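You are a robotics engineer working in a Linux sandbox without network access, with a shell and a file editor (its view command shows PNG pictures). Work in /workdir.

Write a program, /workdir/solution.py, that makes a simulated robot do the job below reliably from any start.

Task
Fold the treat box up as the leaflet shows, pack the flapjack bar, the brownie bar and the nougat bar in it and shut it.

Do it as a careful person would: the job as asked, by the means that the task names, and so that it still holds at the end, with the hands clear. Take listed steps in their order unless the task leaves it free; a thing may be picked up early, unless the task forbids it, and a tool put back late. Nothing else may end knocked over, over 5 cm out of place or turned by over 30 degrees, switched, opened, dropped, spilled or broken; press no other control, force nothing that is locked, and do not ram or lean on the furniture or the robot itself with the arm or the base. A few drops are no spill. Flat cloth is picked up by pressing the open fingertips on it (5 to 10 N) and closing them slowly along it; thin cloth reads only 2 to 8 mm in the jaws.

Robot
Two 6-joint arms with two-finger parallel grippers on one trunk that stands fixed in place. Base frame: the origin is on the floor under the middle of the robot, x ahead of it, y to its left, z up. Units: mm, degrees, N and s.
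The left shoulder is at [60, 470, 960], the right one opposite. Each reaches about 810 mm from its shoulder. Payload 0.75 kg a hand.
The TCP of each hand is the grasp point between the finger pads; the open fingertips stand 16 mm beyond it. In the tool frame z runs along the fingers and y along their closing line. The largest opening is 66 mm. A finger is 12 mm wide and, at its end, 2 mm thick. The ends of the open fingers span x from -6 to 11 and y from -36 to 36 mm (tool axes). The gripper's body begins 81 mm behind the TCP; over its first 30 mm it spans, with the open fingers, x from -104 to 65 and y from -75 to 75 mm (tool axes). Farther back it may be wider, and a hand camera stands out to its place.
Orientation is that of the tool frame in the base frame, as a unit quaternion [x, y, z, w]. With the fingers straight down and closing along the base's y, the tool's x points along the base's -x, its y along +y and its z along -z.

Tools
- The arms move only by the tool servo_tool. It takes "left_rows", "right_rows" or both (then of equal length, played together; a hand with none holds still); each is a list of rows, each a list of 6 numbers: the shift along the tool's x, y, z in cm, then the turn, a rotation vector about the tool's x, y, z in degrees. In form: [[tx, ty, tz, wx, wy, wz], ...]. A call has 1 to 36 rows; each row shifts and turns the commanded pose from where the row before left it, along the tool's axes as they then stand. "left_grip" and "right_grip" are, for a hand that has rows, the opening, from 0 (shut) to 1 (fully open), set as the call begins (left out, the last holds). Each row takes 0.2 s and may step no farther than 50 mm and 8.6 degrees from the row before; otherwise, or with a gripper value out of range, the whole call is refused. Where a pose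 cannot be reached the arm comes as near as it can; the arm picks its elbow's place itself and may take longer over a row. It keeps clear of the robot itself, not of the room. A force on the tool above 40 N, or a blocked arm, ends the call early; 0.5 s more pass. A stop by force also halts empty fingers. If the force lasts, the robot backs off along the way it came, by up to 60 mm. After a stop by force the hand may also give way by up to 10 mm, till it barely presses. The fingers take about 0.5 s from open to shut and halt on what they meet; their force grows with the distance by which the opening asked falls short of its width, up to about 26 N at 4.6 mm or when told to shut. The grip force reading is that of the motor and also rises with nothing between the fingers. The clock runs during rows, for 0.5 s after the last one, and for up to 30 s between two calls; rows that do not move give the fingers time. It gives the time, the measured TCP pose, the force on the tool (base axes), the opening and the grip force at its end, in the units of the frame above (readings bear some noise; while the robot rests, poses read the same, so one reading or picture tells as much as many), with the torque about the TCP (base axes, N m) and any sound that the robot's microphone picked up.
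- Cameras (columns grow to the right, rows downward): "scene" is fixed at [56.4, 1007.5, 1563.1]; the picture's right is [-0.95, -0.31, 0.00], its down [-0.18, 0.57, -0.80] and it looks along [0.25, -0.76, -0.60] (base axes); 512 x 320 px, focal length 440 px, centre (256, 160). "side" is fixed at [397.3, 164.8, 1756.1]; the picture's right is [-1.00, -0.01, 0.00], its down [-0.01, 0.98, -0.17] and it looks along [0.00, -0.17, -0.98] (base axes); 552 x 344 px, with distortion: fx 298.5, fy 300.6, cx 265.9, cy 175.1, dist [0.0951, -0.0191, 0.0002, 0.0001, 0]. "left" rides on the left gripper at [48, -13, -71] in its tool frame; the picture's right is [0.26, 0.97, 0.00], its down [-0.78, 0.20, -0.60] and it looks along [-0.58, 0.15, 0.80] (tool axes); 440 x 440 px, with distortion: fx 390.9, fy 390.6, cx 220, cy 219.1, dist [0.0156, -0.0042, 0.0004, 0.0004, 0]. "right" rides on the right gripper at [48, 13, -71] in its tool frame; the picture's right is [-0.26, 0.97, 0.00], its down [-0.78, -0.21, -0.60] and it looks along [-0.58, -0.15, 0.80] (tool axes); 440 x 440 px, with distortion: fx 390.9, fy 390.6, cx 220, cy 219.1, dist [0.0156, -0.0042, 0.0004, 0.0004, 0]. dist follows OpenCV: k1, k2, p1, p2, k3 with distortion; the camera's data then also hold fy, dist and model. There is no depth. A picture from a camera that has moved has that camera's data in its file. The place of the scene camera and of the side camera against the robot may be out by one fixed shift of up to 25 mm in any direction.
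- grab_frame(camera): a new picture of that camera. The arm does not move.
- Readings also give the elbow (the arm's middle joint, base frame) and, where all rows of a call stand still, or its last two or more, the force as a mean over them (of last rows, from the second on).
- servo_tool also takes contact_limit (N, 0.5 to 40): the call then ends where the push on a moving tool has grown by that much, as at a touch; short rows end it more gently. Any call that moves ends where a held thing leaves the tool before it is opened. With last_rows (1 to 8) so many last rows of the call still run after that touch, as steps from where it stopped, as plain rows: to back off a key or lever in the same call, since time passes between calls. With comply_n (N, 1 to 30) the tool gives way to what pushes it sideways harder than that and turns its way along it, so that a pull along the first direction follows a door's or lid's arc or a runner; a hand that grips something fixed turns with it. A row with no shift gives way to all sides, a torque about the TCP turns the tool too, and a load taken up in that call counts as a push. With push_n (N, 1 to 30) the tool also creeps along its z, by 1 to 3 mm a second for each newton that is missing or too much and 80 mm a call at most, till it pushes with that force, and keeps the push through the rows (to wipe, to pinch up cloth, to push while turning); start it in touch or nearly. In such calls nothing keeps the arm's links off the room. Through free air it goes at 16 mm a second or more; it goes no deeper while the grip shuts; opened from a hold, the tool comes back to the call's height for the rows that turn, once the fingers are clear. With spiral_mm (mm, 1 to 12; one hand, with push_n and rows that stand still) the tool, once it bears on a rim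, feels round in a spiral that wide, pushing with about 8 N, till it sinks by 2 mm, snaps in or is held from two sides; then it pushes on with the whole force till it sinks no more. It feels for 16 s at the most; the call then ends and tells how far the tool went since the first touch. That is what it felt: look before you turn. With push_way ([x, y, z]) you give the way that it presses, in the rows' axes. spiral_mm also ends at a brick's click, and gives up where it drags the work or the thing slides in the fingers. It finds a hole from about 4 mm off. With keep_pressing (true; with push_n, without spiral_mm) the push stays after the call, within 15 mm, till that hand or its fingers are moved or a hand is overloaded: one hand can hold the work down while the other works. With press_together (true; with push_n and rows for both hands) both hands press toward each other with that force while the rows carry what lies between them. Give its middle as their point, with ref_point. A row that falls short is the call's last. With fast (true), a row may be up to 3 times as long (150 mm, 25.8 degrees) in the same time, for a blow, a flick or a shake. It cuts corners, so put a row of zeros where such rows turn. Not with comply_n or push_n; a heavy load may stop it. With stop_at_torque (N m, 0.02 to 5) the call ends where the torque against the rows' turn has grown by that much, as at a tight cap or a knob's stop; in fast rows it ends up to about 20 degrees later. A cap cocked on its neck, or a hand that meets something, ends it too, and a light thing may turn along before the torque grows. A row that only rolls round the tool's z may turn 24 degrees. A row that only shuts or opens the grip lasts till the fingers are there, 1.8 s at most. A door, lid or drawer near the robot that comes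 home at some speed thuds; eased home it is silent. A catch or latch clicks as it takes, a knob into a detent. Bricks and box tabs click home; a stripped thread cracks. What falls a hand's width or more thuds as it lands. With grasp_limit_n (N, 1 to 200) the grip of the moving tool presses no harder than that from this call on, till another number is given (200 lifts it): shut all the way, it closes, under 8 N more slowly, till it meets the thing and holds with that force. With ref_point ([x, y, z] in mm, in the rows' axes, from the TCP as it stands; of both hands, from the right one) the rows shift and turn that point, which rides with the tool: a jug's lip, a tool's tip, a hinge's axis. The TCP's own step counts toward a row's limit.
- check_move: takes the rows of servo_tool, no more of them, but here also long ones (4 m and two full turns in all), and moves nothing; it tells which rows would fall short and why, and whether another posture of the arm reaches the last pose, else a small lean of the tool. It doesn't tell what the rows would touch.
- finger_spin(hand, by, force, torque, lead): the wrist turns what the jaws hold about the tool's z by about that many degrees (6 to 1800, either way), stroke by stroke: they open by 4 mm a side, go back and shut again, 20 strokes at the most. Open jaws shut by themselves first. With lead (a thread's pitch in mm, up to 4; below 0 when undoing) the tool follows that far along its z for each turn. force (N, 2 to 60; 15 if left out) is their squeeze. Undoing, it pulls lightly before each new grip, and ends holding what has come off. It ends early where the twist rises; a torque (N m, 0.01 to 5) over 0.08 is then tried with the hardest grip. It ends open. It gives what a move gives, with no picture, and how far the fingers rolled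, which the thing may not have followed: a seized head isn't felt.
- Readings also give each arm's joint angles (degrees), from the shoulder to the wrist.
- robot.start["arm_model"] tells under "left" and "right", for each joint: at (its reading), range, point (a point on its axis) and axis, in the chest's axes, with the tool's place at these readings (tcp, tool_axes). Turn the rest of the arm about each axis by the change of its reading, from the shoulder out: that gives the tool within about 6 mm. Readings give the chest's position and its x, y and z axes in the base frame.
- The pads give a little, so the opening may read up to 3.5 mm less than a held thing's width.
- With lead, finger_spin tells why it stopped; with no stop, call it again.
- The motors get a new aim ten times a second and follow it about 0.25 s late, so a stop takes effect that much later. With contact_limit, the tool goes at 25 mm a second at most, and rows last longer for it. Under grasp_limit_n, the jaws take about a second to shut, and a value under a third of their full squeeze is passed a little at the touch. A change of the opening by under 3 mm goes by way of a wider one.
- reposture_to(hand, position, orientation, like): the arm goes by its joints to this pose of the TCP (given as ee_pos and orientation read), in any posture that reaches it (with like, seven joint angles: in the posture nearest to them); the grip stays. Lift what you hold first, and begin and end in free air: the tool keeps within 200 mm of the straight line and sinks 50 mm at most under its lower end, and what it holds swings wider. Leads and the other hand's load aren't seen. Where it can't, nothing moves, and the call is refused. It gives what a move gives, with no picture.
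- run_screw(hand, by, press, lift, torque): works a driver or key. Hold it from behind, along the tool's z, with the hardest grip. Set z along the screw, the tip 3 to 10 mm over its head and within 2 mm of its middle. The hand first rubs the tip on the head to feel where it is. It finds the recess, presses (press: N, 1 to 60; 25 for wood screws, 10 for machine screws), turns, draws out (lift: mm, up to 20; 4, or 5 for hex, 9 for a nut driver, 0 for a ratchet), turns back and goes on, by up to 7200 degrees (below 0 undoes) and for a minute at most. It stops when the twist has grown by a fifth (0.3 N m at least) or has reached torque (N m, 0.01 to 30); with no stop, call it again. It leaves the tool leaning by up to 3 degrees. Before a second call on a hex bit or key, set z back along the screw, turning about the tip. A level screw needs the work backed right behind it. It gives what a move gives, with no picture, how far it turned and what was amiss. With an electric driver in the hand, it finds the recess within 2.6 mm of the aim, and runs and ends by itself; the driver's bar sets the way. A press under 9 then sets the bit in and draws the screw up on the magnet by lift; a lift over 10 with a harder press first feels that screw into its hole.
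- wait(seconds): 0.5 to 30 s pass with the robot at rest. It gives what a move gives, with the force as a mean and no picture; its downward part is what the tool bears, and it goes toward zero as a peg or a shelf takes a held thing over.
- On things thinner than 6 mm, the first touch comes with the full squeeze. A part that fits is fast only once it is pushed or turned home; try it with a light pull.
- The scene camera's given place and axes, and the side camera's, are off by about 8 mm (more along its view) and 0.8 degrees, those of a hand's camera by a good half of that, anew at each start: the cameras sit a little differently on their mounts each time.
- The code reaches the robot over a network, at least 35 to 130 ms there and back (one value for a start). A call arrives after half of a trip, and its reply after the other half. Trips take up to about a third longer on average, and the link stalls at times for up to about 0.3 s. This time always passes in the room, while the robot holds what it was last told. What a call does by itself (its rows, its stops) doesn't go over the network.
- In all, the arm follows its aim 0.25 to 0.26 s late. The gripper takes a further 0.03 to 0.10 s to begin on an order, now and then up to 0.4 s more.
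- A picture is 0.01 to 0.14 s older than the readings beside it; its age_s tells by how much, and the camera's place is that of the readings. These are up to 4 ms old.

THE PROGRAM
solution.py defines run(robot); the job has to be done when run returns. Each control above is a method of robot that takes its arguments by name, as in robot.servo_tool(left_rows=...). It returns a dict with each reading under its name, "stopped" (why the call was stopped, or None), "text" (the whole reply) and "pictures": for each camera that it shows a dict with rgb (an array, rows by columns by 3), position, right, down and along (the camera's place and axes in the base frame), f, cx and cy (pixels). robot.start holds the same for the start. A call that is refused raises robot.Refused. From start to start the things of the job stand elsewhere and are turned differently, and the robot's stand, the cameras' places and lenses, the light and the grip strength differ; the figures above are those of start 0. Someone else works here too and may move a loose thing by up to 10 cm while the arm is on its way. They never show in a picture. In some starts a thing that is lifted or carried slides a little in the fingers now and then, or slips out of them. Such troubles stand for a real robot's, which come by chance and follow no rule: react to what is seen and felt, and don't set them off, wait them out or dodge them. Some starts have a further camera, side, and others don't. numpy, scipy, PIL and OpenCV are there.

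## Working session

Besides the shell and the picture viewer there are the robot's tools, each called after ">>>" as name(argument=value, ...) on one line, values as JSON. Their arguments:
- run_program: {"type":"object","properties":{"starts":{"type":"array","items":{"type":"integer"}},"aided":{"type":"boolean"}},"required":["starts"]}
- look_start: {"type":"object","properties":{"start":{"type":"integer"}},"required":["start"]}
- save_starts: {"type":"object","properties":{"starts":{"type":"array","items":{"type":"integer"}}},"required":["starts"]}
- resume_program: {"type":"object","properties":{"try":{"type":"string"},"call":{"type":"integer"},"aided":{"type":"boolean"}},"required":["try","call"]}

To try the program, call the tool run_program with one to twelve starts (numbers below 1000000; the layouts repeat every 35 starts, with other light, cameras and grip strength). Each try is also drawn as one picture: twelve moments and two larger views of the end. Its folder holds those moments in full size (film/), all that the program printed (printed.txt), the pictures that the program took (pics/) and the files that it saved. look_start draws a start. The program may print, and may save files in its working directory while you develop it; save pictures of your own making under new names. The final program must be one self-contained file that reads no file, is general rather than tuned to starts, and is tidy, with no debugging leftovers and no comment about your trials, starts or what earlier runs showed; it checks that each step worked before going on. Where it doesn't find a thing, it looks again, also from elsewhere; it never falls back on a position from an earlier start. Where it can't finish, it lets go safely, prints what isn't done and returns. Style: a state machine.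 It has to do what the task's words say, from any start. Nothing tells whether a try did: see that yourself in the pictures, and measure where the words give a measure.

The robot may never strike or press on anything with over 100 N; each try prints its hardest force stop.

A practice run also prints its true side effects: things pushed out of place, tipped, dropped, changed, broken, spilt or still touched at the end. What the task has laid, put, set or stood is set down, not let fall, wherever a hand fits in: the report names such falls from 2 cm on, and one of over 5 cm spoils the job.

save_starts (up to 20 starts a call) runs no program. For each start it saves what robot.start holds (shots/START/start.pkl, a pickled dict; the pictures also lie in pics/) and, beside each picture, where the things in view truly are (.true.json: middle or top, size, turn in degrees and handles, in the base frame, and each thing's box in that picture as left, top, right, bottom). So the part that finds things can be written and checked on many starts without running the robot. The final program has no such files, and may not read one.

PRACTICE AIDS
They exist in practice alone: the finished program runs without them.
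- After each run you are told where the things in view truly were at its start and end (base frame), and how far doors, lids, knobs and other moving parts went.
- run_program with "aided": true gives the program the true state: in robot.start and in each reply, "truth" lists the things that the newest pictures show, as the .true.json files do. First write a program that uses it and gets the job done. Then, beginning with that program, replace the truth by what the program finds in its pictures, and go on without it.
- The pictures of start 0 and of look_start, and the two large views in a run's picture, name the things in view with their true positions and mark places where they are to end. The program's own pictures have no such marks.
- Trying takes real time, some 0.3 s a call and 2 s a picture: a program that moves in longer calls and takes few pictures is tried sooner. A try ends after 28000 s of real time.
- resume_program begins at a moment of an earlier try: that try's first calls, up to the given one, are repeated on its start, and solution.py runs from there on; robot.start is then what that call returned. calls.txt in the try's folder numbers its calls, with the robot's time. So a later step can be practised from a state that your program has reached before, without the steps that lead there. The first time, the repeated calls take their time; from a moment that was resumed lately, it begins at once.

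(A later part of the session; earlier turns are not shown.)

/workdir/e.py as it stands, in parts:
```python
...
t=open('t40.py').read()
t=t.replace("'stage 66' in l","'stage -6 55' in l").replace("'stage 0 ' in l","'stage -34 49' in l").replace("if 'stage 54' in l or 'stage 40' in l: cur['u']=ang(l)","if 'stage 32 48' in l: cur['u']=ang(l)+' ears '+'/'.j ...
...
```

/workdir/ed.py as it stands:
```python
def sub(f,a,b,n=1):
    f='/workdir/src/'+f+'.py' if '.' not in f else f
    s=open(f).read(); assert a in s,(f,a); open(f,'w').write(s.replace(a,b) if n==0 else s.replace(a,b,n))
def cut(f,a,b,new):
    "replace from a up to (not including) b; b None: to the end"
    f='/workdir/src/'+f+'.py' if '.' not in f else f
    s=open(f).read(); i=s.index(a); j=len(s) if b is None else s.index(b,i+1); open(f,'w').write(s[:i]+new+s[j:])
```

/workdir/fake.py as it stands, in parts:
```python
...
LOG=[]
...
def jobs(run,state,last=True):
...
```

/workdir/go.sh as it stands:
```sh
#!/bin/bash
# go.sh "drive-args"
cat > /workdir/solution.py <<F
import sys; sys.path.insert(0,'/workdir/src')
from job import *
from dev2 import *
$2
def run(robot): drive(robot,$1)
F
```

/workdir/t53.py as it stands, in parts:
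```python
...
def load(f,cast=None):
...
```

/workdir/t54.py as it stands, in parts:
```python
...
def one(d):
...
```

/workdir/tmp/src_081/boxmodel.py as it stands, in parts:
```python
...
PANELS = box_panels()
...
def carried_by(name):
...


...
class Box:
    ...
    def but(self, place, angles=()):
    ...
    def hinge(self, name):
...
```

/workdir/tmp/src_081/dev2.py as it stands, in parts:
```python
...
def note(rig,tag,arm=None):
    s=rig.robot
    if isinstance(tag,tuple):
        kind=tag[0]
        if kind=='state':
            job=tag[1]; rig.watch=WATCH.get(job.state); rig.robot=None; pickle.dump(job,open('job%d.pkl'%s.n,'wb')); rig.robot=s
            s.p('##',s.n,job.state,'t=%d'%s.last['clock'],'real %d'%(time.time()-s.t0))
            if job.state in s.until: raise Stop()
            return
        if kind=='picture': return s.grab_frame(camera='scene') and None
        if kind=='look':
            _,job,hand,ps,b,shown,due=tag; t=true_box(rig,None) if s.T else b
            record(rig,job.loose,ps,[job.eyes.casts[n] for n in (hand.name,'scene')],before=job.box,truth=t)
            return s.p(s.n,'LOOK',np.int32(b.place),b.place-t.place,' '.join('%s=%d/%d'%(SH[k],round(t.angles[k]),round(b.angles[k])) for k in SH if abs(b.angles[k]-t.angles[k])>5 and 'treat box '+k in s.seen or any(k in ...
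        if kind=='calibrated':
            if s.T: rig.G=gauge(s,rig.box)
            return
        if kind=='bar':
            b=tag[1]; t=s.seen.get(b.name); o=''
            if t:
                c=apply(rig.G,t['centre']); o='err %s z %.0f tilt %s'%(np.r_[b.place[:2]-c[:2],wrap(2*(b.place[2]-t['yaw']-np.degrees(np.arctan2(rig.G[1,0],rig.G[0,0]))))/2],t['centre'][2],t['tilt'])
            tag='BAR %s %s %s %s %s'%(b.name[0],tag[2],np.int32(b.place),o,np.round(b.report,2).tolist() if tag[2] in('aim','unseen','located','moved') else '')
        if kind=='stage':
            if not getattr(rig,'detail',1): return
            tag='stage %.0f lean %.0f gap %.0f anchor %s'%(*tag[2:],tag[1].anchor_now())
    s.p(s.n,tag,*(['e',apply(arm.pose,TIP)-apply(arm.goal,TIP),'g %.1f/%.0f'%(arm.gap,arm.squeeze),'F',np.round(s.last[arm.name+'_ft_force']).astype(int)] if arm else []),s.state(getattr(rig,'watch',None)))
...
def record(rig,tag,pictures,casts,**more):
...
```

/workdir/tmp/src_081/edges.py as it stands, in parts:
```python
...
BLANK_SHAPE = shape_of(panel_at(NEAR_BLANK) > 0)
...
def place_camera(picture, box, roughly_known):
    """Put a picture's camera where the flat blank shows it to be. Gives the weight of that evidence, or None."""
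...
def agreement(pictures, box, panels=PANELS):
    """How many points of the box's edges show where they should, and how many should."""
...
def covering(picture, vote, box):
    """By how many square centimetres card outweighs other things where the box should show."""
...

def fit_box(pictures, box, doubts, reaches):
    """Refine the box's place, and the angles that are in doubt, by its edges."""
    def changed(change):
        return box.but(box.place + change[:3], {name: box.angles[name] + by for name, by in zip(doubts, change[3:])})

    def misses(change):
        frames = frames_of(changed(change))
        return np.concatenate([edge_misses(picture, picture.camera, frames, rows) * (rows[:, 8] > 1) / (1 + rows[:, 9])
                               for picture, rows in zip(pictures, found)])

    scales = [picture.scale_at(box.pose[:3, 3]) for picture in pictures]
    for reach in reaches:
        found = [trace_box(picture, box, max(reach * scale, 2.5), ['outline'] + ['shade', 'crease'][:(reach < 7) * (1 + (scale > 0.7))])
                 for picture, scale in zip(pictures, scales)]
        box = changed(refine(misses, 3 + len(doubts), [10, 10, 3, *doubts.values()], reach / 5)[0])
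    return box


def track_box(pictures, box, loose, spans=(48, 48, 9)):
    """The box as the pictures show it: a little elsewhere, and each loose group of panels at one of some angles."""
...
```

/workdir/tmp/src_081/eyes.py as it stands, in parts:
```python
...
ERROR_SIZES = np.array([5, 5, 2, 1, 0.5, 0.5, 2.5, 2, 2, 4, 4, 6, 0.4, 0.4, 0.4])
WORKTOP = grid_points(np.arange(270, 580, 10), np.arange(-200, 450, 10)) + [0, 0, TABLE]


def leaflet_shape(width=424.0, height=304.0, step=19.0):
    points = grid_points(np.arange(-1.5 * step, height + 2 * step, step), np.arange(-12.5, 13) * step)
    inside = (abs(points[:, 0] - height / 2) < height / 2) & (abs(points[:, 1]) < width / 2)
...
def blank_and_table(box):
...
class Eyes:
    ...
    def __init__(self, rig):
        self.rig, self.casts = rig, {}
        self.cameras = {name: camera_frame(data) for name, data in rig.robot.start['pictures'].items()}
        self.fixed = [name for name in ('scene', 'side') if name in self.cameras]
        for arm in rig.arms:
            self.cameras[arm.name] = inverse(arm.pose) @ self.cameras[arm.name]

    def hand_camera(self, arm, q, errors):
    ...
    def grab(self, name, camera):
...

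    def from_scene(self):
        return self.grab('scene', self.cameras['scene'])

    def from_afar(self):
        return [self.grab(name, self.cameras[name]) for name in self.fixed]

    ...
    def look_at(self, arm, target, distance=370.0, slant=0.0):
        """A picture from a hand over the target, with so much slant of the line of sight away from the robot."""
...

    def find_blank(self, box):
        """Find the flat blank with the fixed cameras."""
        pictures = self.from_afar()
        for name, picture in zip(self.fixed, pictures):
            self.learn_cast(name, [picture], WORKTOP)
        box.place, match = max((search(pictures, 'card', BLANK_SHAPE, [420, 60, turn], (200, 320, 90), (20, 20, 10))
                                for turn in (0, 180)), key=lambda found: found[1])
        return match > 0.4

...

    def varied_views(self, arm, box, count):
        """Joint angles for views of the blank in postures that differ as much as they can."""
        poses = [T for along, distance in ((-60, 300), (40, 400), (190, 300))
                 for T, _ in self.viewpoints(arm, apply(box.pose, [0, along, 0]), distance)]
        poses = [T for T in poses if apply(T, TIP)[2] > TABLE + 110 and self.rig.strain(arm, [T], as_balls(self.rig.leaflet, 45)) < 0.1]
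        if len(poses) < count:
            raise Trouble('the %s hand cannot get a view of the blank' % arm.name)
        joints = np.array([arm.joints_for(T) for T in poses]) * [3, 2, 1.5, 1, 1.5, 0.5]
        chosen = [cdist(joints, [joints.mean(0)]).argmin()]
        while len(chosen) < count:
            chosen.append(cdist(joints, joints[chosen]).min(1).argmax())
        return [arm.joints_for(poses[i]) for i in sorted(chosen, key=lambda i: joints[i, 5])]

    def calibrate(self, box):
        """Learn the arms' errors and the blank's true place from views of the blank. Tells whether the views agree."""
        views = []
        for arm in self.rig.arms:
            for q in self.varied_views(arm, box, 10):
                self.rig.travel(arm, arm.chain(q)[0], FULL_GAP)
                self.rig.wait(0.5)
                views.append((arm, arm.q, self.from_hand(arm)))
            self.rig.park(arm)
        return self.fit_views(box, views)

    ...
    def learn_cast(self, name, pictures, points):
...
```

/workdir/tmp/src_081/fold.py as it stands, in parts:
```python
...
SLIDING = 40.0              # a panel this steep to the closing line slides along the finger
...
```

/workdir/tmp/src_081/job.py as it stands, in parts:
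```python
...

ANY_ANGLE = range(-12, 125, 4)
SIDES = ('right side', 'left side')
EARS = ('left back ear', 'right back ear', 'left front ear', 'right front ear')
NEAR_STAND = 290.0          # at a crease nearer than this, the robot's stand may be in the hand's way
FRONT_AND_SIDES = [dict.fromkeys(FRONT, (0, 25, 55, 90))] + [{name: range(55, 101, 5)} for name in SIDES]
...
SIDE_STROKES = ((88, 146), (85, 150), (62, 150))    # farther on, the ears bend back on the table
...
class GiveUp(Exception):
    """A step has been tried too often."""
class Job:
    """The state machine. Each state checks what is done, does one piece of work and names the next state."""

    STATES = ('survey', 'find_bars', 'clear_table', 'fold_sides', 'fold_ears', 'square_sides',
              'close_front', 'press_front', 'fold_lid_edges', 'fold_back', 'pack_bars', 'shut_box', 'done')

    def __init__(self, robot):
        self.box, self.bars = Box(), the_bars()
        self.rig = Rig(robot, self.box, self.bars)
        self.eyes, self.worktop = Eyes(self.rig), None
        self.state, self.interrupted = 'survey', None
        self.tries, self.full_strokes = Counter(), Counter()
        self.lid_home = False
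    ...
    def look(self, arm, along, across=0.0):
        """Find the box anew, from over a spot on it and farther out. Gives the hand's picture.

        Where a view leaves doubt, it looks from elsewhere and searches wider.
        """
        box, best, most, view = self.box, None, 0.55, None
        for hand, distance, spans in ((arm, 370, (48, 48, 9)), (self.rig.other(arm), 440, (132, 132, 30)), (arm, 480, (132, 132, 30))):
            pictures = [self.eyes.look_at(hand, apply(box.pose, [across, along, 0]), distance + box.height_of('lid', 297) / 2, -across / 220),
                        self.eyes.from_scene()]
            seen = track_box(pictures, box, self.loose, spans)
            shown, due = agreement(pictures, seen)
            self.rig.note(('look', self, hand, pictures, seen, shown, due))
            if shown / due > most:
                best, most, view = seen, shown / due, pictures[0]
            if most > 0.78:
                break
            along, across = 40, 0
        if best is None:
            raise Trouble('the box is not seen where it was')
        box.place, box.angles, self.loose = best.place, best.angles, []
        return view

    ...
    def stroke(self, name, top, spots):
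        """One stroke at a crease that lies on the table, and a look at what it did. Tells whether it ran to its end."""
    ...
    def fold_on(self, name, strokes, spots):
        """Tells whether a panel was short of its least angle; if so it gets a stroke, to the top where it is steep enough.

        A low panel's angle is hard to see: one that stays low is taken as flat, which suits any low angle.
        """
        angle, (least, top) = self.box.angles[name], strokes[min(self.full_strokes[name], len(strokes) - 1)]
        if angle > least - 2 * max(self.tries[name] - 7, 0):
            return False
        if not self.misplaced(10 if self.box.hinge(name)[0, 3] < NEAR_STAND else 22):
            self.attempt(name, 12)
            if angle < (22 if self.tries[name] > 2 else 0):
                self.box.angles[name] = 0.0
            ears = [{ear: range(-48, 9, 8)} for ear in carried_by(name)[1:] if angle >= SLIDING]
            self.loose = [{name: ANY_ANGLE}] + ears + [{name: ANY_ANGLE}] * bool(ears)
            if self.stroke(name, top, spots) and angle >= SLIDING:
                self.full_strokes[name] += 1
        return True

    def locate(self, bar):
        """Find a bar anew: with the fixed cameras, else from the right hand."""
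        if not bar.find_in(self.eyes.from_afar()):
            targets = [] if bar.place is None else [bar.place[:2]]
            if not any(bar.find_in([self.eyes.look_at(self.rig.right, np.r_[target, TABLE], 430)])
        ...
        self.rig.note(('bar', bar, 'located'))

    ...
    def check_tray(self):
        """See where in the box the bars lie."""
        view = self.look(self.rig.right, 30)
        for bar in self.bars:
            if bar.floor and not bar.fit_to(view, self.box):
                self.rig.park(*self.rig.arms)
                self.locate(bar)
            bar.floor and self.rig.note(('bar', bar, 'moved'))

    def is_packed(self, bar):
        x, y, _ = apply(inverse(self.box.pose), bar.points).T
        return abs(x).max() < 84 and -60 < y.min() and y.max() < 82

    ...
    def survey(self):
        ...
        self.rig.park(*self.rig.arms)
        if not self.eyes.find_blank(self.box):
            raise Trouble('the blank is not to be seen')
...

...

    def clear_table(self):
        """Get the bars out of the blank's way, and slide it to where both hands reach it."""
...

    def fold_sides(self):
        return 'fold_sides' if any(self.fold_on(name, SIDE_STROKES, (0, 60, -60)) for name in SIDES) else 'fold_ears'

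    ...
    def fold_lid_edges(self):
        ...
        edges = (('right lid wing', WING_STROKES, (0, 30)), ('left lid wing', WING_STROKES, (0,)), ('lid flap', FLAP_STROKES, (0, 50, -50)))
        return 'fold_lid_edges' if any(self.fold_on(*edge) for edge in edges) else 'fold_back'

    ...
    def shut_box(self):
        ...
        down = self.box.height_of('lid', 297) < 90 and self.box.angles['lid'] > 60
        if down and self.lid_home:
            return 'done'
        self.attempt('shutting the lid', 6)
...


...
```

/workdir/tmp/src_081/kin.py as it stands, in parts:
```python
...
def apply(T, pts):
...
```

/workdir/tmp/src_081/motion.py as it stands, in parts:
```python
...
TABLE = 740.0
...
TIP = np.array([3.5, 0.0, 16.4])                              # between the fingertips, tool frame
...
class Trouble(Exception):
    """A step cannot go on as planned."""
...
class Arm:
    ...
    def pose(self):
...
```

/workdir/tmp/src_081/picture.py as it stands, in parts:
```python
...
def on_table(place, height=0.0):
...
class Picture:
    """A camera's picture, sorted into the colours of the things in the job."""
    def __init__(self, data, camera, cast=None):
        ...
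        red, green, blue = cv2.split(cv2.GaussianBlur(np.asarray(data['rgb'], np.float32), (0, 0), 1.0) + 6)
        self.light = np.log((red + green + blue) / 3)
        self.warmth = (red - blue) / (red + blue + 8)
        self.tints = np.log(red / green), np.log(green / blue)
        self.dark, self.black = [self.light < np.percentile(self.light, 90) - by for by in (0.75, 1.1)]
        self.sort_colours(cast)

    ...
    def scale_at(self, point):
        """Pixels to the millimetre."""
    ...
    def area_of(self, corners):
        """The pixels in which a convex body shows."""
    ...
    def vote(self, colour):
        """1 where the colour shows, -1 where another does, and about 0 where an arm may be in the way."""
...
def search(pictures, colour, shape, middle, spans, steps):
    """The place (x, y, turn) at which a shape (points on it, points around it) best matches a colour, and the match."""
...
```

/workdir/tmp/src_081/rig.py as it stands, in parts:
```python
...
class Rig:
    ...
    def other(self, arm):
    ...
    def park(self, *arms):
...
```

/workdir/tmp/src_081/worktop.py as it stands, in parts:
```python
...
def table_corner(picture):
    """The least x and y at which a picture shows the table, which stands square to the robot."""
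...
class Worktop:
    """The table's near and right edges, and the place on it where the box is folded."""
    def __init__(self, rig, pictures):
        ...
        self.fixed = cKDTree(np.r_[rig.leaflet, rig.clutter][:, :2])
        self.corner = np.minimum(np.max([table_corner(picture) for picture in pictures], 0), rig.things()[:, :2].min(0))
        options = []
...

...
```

```bash
cd /workdir && cat > t56.py <<'E'
import os; os.environ['OMP_NUM_THREADS']='1'; os.environ['OPENBLAS_NUM_THREADS']='1'
import sys,pickle,glob,time; sys.path.insert(0,'src')
from job import *
from multiprocessing import Pool
from collections import defaultdict
def variants(f):
    d=pickle.load(open(f,'rb')); tag=d['tag']; t=d['truth']; box=d['before']
    name=list(tag[0])[0] if tag else 'drag'
    if name in EARS or name=='drag' and box.angles['front wall']<50: names=EARS+SIDES
    elif name=='lid flap': names=('right lid wing','left lid wing')
    else: return []
    pictures=[Picture(*p) for p in d['pics']]
    a=track_box(pictures,box,tag); views=[(p,p.vote('card')) for p in pictures]
    def sc(n,x):
        b=a.but(a.place,{n:x}); return np.dot(agreement(pictures, b), (1, -0.3)) + 0.7 * sum(covering(*view, b) for view in views)
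    o=[]
    v='back' if 'back' in name else 'front' if 'front' in name else name
    for n in names:
        if t.angles[n]>70: o.append((v,n,'false',round(max(sc(n,x) for x in range(-72 if 'ear' in n else 0,61,6))-sc(n,a.angles[n]))))
        elif 'ear' in n and t.angles[PANELS[n].parent]>60: o.append((v,n,'true',round(max(sc(n,x) for x in range(-72,61,6))-sc(n,88))))
    return o
if __name__=='__main__':
    fs=sorted(glob.glob('runs/075_*/look*.pkl')); R=defaultdict(list)
    with Pool(2) as p:
        for r in p.imap(variants,fs):
            for x in r: R[x[:3]].append(x[3])
    for k in sorted(R): print(k,sorted(R[k]))
E
time python3 t56.py
```

```text
('back', 'left back ear', 'false') [-21, -20, -20, -19, -19, -18, -18, -17, -17, -17, -16, -16, -16, -16, -16, -15, -15, -14, -14, -14, -14, -13, -13, -11]
('back', 'left back ear', 'true') [36]
('back', 'left front ear', 'true') [-1, -1, 2, 3, 3, 4, 5, 5, 5, 6, 7, 7, 7, 7, 9, 9, 9, 9, 11, 11, 13, 13, 14, 14, 15]
('back', 'left side', 'false') [-126, -124, -116, -112, -111, -109, -106, -100, -95, -93, -81, -80, -79, -78, -78, -72, -67, -59, -57, -53, -51, -50, -47, -27, -24]
('back', 'right back ear', 'false') [-30, -29, -28, -26, -21, -19, -18, -17, -17, -16, -15, -14]
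('back', 'right back ear', 'true') [23, 29, 31, 33, 35, 36, 40, 43, 43, 43, 44, 45, 45]
('back', 'right front ear', 'true') [11, 17, 19, 20, 23, 23, 24, 24, 25, 26, 28, 28, 28, 29, 31, 32, 34, 35, 36, 37, 38, 40, 42, 43, 43]
('back', 'right side', 'false') [-200, -191, -186, -184, -183, -183, -182, -180, -178, -176, -176, -140, -132, -130, -127, -125, -123, -121, -120, -115, -113, -111, -87, -86, -77]
('drag', 'left back ear', 'false') [-17, -12]
('drag', 'left back ear', 'true') [2, 15, 18, 21, 22, 26, 26, 36, 41, 41]
('drag', 'left front ear', 'false') [-4, 1]
('drag', 'left front ear', 'true') [-1, 1, 1, 1, 3, 4, 4, 5, 8, 9]
('drag', 'left side', 'false') [-156, -143, -129, -119, -114, -98, -93, -86, -81, -75, -15]
('drag', 'right back ear', 'false') [-12, -11]
('drag', 'right back ear', 'true') [21, 21, 23, 24, 28, 29, 30, 30, 35, 37, 37, 39, 40, 41, 41, 41, 41, 43, 44, 44, 46, 51]
('drag', 'right front ear', 'false') [-20, -18]
('drag', 'right front ear', 'true') [17, 18, 19, 19, 22, 22, 23, 24, 24, 25, 29, 30, 30, 31, 31, 32, 33, 34, 39, 39, 41, 45]
('drag', 'right side', 'false') [-193, -189, -188, -186, -181, -181, -181, -181, -179, -178, -178, -172, -172, -169, -165, -151, -146, -140, -121, -120, -118, -110, -104]
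('front', 'left back ear', 'false') [-13, -9, -4, -4, -2, -2, -2, -2, -1, -1, -1, 0, 0, 0, 0, 0, 1, 1, 1, 2, 4, 5, 5, 5, 6]
('front', 'left front ear', 'false') [-18, -18, -17, -16, -16, -16, -15, -15, -15, -15, -12, -12, -11, -10, -9, -9, -8, -8, -8, -7, -7, -6, -4, -4, -4]
('front', 'left side', 'false') [-110, -110, -86, -85, -82, -80, -80, -79, -79, -77, -76, -73, -69, -68, -65, -63, -62, -61, -58, -58, -53, -52, -43, -39, -37]
('front', 'right back ear', 'false') [-25, -24, -20, -20, -20, -20, -20, -19, -19, -19, -18, -18, -18, -17, -17, -17, -17, -17, -17, -15, -14, -14, -14, -14, -14]
('front', 'right front ear', 'false') [-30, -30, -26, -26, -24, -22, -17, -16, -15, -14, -11, -10]
('front', 'right front ear', 'true') [21, 23, 28, 35, 36, 37, 41, 41, 43, 44, 45, 50, 54]
('front', 'right side', 'false') [-150, -145, -138, -134, -132, -125, -124, -124, -122, -121, -121, -117, -117, -117, -110, -105, -101, -99, -96, -96, -95, -92, -90, -84, -77]
('lid flap', 'left lid wing', 'false') [-102, -101, -88, -86, -85, -85, -85, -84, -82, -81, -78, -75, -74, -73, -72, -72, -69, -67, -65, -65, -64, -59, -59, -39, -38]
('lid flap', 'right lid wing', 'false') [-119, -118, -117, -117, -116, -115, -114, -114, -113, -113, -113, -112, -112, -110, -108, -106, -106, -105, -102, -102, -99, -99, -96, -96, -95]
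real	1m20.247s
user	2m37.439s
sys	0m0.222s
```

```bash
cd /workdir && PYTHONPATH=. python3 - <<'E'
from ed import *
# saturation
sub('picture',"""        self.light = np.log((red + green + blue) / 3)
        self.warmth = (red - blue) / (red + blue + 8)
""","""        self.light = np.log((red + green + blue) / 3)
        self.warmth = (red - blue) / (red + blue + 8)
        red = np.maximum(red, (red > 254) * green * (green / blue) ** 0.6)      # what an overexposed red would have been
""")
# eyes
sub('eyes',"""        self.fixed = [name for name in ('scene', 'side') if name in self.cameras]
""","""        self.fixed = [name for name in ('scene', 'side') if name in self.cameras]
        self.set_right = []     # the fixed cameras whose true places are known
""")
cut('eyes',"    def from_scene(self):","    def from_afar(self):",'''    def from_aside(self):
        """A picture from one of the fixed cameras that are set right, if there is one."""
        return [self.grab(name, self.cameras[name]) for name in self.set_right[:1]]

''')
cut('eyes',"    def find_blank(self, box):","    def varied_views(",'''    def overview(self, spots):
        """Pictures from high over some spots on the table, each from the nearer hand."""
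        pictures = []
        for x, y in spots:
            arm = self.rig.left if y > 100 else self.rig.right
            pictures.append(self.look_at(arm, np.array([x, y, TABLE]), 520, max(x - 400, 0) / 600))
            if self.casts.get(arm.name) is None:
                self.learn_cast(arm.name, pictures[-1:], WORKTOP)
        return pictures

    def seek_blank(self, name, picture):
        self.learn_cast(name, [picture], WORKTOP)
        return max((search([picture], 'card', BLANK_SHAPE, [420, 60, turn], (200, 320, 90), (20, 20, 10)) for turn in (0, 180)),
                   key=lambda found: found[1])

    def find_blank(self, box, by_hand):
        """Find the flat blank: with the fixed camera that shows it best, else from both hands. Tells whether it was found."""
        box.place, match = max(map(self.seek_blank, self.fixed, self.from_afar()), key=lambda found: found[1])
        self.rig.note('blank %s %.2f' % (box.place, match))
        if match > 0.6 and not by_hand:
            return True
        places, matches = zip(*[self.seek_blank(arm.name, self.look_at(arm, WORKTOP.mean(0), 540)) for arm in self.rig.arms])
        self.rig.note('by hand %s %s' % (places, np.round(matches, 2).tolist()))
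        box.place = np.mean(places, 0)
        return min(matches) > 0.3 and (np.ptp(places, 0) < (150, 150, 25)).all()

    def place_fixed_cameras(self, box):
        """Set the fixed cameras right by the flat blank. Gives their pictures."""
        self.rig.park(*self.rig.arms)
        pictures, self.set_right = self.from_afar(), []
        for name, picture in zip(self.fixed, pictures):
            if place_camera(picture, box, True) is not None:
                self.set_right.append(name)
                self.cameras[name] = picture.camera
                self.learn_cast(name, [picture], blank_and_table(box))
            picture.camera = self.cameras[name]
            self.rig.note('%s %s' % (name, getattr(picture, 'report', None)))
        return pictures

    def find_leaflet(self, pictures):
        """Find the leaflet, which the hands have to keep clear of: in some pictures, else also from the hands."""
        def seek(pictures):
            return search(pictures, 'paper', leaflet_shape(), [650, 100, 0], (120, 255, 40), (15, 15, 8))

        place, match = max((seek([picture]) for picture in pictures), key=lambda found: found[1])
        self.rig.note('leaflet %s %.2f' % (place, match))
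        if match < 0.7:
            place, match = seek(pictures + self.overview(LEAFLET_SPOTS))
            self.rig.note('leaflet by hand %s %.2f' % (place, match))
        self.rig.leaflet = apply(on_table(place), leaflet_shape()[0])

''')
sub('eyes',"""+ [0, 0, TABLE]


def leaflet_shape""","""+ [0, 0, TABLE]
LEAFLET_SPOTS = ((590, 0), (590, 230))


def leaflet_shape""")
sub('eyes',"""        for arm in self.rig.arms:
            for q in self.varied_views""","""        for arm in self.rig.arms:
            self.rig.park(self.rig.other(arm))
            for q in self.varied_views""")
sub('eyes',"""            self.rig.park(arm)
        return self.fit_views""","""        return self.fit_views""")
# job
sub('job',"""-across / 220),
                        self.eyes.from_scene()]""","""-across / 220),
                        *self.eyes.from_aside()]""")
cut('job',"        if not self.eyes.find_blank(self.box):","    def clear_table(self):",'''        if not self.eyes.find_blank(self.box, self.tries['finding the blank'] % 2 == 0):
            raise Trouble('the blank is not to be seen')
        self.eyes.find_leaflet(self.eyes.place_fixed_cameras(self.box))
        if not self.eyes.calibrate(self.box):
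            raise Trouble('the views of the blank disagree')
        self.rig.note(('calibrated',))
        return 'find_bars'

    def find_bars(self):
        """Find the bars, the table's edges and what else lies near."""
        pictures = self.eyes.place_fixed_cameras(self.box)
        for bar in self.bars:
            self.locate(bar)
        self.eyes.find_leaflet(pictures)
        views = self.eyes.overview([(380, 500), (330, min(bar.place[1] for bar in self.bars))])
        self.worktop = Worktop(self.rig, pictures + views)
        self.rig.note(('worktop', self, pictures, views))
        return 'clear_table'

''')
sub('worktop',"np.max([table_corner(picture) for picture in pictures], 0)","table_corner(pictures[-1])")
sub('dev2',"""        if kind=='calibrated':""","""        if kind=='worktop':
            import worktop as W
            _,job,ps,vs=tag; record(rig,'w',ps+vs,[job.eyes.casts[n] for n in job.eyes.fixed+['left','right']]); os.rename('look%d.pkl'%s.n,'worktop.pkl')
            return s.p('corner',job.worktop.corner,[W.table_corner(p) for p in ps+vs],'place',job.worktop.place,'clutter',len(rig.clutter))
        if kind=='calibrated':""")
sub('dev2',"for n in (hand.name,'scene')]","for n in (hand.name,*job.eyes.set_right)]")
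# folds
sub('job',"""ANY_ANGLE = range(-12, 125, 4)
""","""ANY_ANGLE = range(-12, 125, 4)
LOW_ANGLE = range(-12, 77, 4)   # what one stroke can make of a low panel
""")
cut('job',"            ears = [{ear: range(-48","    def locate(self, bar):",'''            ears = [{ear: range(-48, 9, 8)} for ear in carried_by(name)[1:]]
            self.loose = [{name: LOW_ANGLE}] if angle < SLIDING else [{name: ANY_ANGLE}] + ears + [{name: ANY_ANGLE}] * bool(ears)
            if self.stroke(name, top, spots) and angle >= SLIDING:
                self.full_strokes[name] += 1
        return True

    def misjudged(self, pair):
        """Look from between them at two panels that seemed to stand. Tells whether one of them is far short of that."""
        self.tries[pair] += 1
        if self.tries[pair] > 2:
            return False
        seeming = self.box.angles
        self.loose = [{name: ANY_ANGLE} for name in pair]
        self.look(self.rig.left, PANELS[pair[0]].hinge[1, 3])
        short = {name: self.box.angles[name] for name in pair if self.box.angles[name] < min(seeming[name], 92) - 10}
        self.box.angles = {**seeming, **short}
        return bool(short)

''')
sub('job',"""        return 'fold_sides' if any(self.fold_on(name, SIDE_STROKES, (0, 60, -60)) for name in SIDES) else 'fold_ears'""",
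"""        busy = any(self.fold_on(name, SIDE_STROKES, (0, 60, -60)) for name in SIDES)
        return 'fold_sides' if busy or self.misjudged(SIDES) else 'fold_ears'""")
sub('job',"""        return 'fold_lid_edges' if any(self.fold_on(*edge) for edge in edges) else 'fold_back'""",
"""        return 'fold_lid_edges' if any(self.fold_on(*edge) for edge in edges) or self.misjudged(WINGS) else 'fold_back'""")
sub('job',"""SIDES = ('right side', 'left side')
""","""SIDES = ('right side', 'left side')
WINGS = ('right lid wing', 'left lid wing')
""")
sub('job',"'shut_box', 'done')","'shut_box', 'check_box', 'done')")
sub('job',"""        if down and self.lid_home:
            return 'done'""","""        if down and self.lid_home:
            return 'check_box'""")
sub('job',"""        self.look(self.rig.right, 30)
        return 'shut_box'

""","""        self.look(self.rig.right, 30)
        return 'shut_box'

    def check_box(self):
        \"\"\"No ear, wing or flap may stick out of the shut box.\"\"\"
        if card_outside(self.look(self.rig.left, 0), self.box) > 5:
            raise GiveUp('a panel that sticks out of the shut box')
        return 'done'

""")
sub('edges',"def fit_box(",'''def card_outside(picture, box):
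    """The square centimetres of card that show just around a shut box."""
    shut, around = [picture.area_of(apply(box.pose, np.array(list(product((-1, 1), (-1, 1), (0, 1)))) * (98 + more, 88 + more, 52)))
                    for more in (8, 50)]
    return np.sum(picture.colours['card'] & ~picture.dark & around & ~shut) / (10 * picture.scale_at(box.pose[:3, 3])) ** 2


def fit_box(''')
E
cat > t57.py <<'E'
import sys,pickle,glob,time,re; sys.path.insert(0,'src')
from job import *
for d in sorted(glob.glob('runs/075_*')+glob.glob('runs/06[58]_*')):
    fs=sorted(glob.glob(d+'/look*.pkl'),key=lambda f:int(re.findall(r'\d+',f)[-1]))
    if not fs: continue
    x=pickle.load(open(fs[-1],'rb'))
    if x['truth'].angles['lid']<80: continue
    pictures=[Picture(*p) for p in x['pics']]
    a=track_box(pictures,x['before'],x['tag'])
    print(d[5:],'%.1f'%card_outside(pictures[0],a),end='; ')
E
python3 t57.py; python3 t54.py 081_start108 075_start88; python3 - <<'E'
import sys; sys.path.insert(0,'/workdir')
from t53 import *
print(one('runs/081_start108'))
from fake import *
for n,j in list(jobs('075','find_bars'))[:1]:
    j.eyes.from_hand=lambda arm: print(arm.name,np.int32(arm.q),np.int32(apply(arm.pose,TIP)),j.eyes.hand_camera(arm,arm.q,arm.errors)[:3,3],j.eyes.hand_camera(arm,arm.q,arm.errors)[:3,:3].T.round(1).tolist())
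    j.eyes.overview(list(LEAFLET_SPOTS)+[(380,500),(330,-100),(330,-330),(330,-20)])
    for a in j.rig.arms: j.eyes.look_at(a,WORKTOP.mean(0),540)
    print(min(LOG))
E
```

```text
065_start15 0.0; 065_start16 0.0; 065_start18 0.2; 065_start8 0.0; 065_start9 0.0; 068_start37 0.0; 068_start39 0.0; 068_start40 0.0; 068_start45 0.0; 068_start46 0.0; 068_start47 0.0; 068_start66 0.0; 068_start67 0.0; 075_start104 0.0; 075_start115 0.0; 075_start79 0.0; 075_start81 0.0; 075_start82 0.0; 075_start83 0.0; 075_start84 0.0; 075_start85 0.0; 075_start86 0.0; 075_start87 0.0; 075_start88 0.0; 075_start89 0.0; 075_start88 placed 11 [235.     0.07] m 0.91 leaflet [  50 -218   36] 0.13/0.80 bars [None, 2, 2] corner [ 0 40] pad 180/226
081_start108 placed 11 [175.     0.18] m 0.45 leaflet [-46 -99   4] 0.10/0.93 bars [None, 8, 4] corner [ 10 560] pad 0/137
081_start108 cam y -848  [424 226  20] 0.58 [355 351 197] 0.45 [424 237  17] 0.90 sat 0.41
right [  55   31   37  -32   82 -128] [ 479  -55 1141] [ 452.3  -70.1 1232.4] [[-0.2, -1.0, -0.2], [-1.0, 0.2, -0.1], [0.2, 0.2, -1.0]]
left [-44   1  82  38  73 117] [ 467  252 1142] [ 436.1  255.4 1238. ] [[0.4, -0.9, 0.2], [-0.9, -0.5, -0.1], [0.2, -0.1, -1.0]]
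left [  35  -13   89  -31   89 -112] [ 389  560 1156] [ 389.   574.  1256.5] [[-0.4, -0.9, 0.1], [-0.9, 0.4, 0.1], [-0.1, -0.1, -1.0]]
right [  62   -6   83  -21   80 -130] [ 317 -157 1156] [ 312.8 -172.6 1250.7] [[0.0, -1.0, -0.1], [-1.0, -0.0, 0.1], [-0.1, 0.1, -1.0]]
right [ -2 -26 100  27  81 134] [ 351 -384 1156] [ 355.8 -400.  1250.7] [[0.6, -0.8, -0.1], [-0.8, -0.6, 0.1], [-0.1, 0.1, -1.0]]
right [  65    6   66  -21   82 -133] [ 322  -78 1156] [ 319.4  -93.9 1250.7] [[0.1, -1.0, -0.1], [-1.0, -0.1, 0.1], [-0.1, 0.1, -1.0]]
left [-51   1  68  22  85 136] [ 396  179 1176] [ 389.   191.  1276.3] [[0.1, -1.0, 0.1], [-1.0, -0.1, 0.1], [-0.1, -0.1, -1.0]]
right [ 39  30  35  29  76 145] [ 451   -5 1161] [ 458.9  -35.8 1251.5] [[0.9, -0.4, -0.2], [-0.4, -0.9, -0.1], [-0.1, 0.2, -1.0]]
64.0
```

```bash
cd /workdir && PYTHONPATH=. python3 - <<'E'
from ed import *
sub('dev2',"""'clutter',len(rig.clutter))""","""'clutter',len(rig.clutter),'leaflet',rig.leaflet.mean(0),s.T.get('box leaflet',{}).get('centre'),s.T.get('box leaflet',{}).get('yaw'),'box',job.box.place)""")
E
./go.sh "until=('clear_table',),prep=prep" "def prep(j): j.eyes.fixed.remove('side'); j.tries['finding the blank']=1"
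```

```text
(no output)
```

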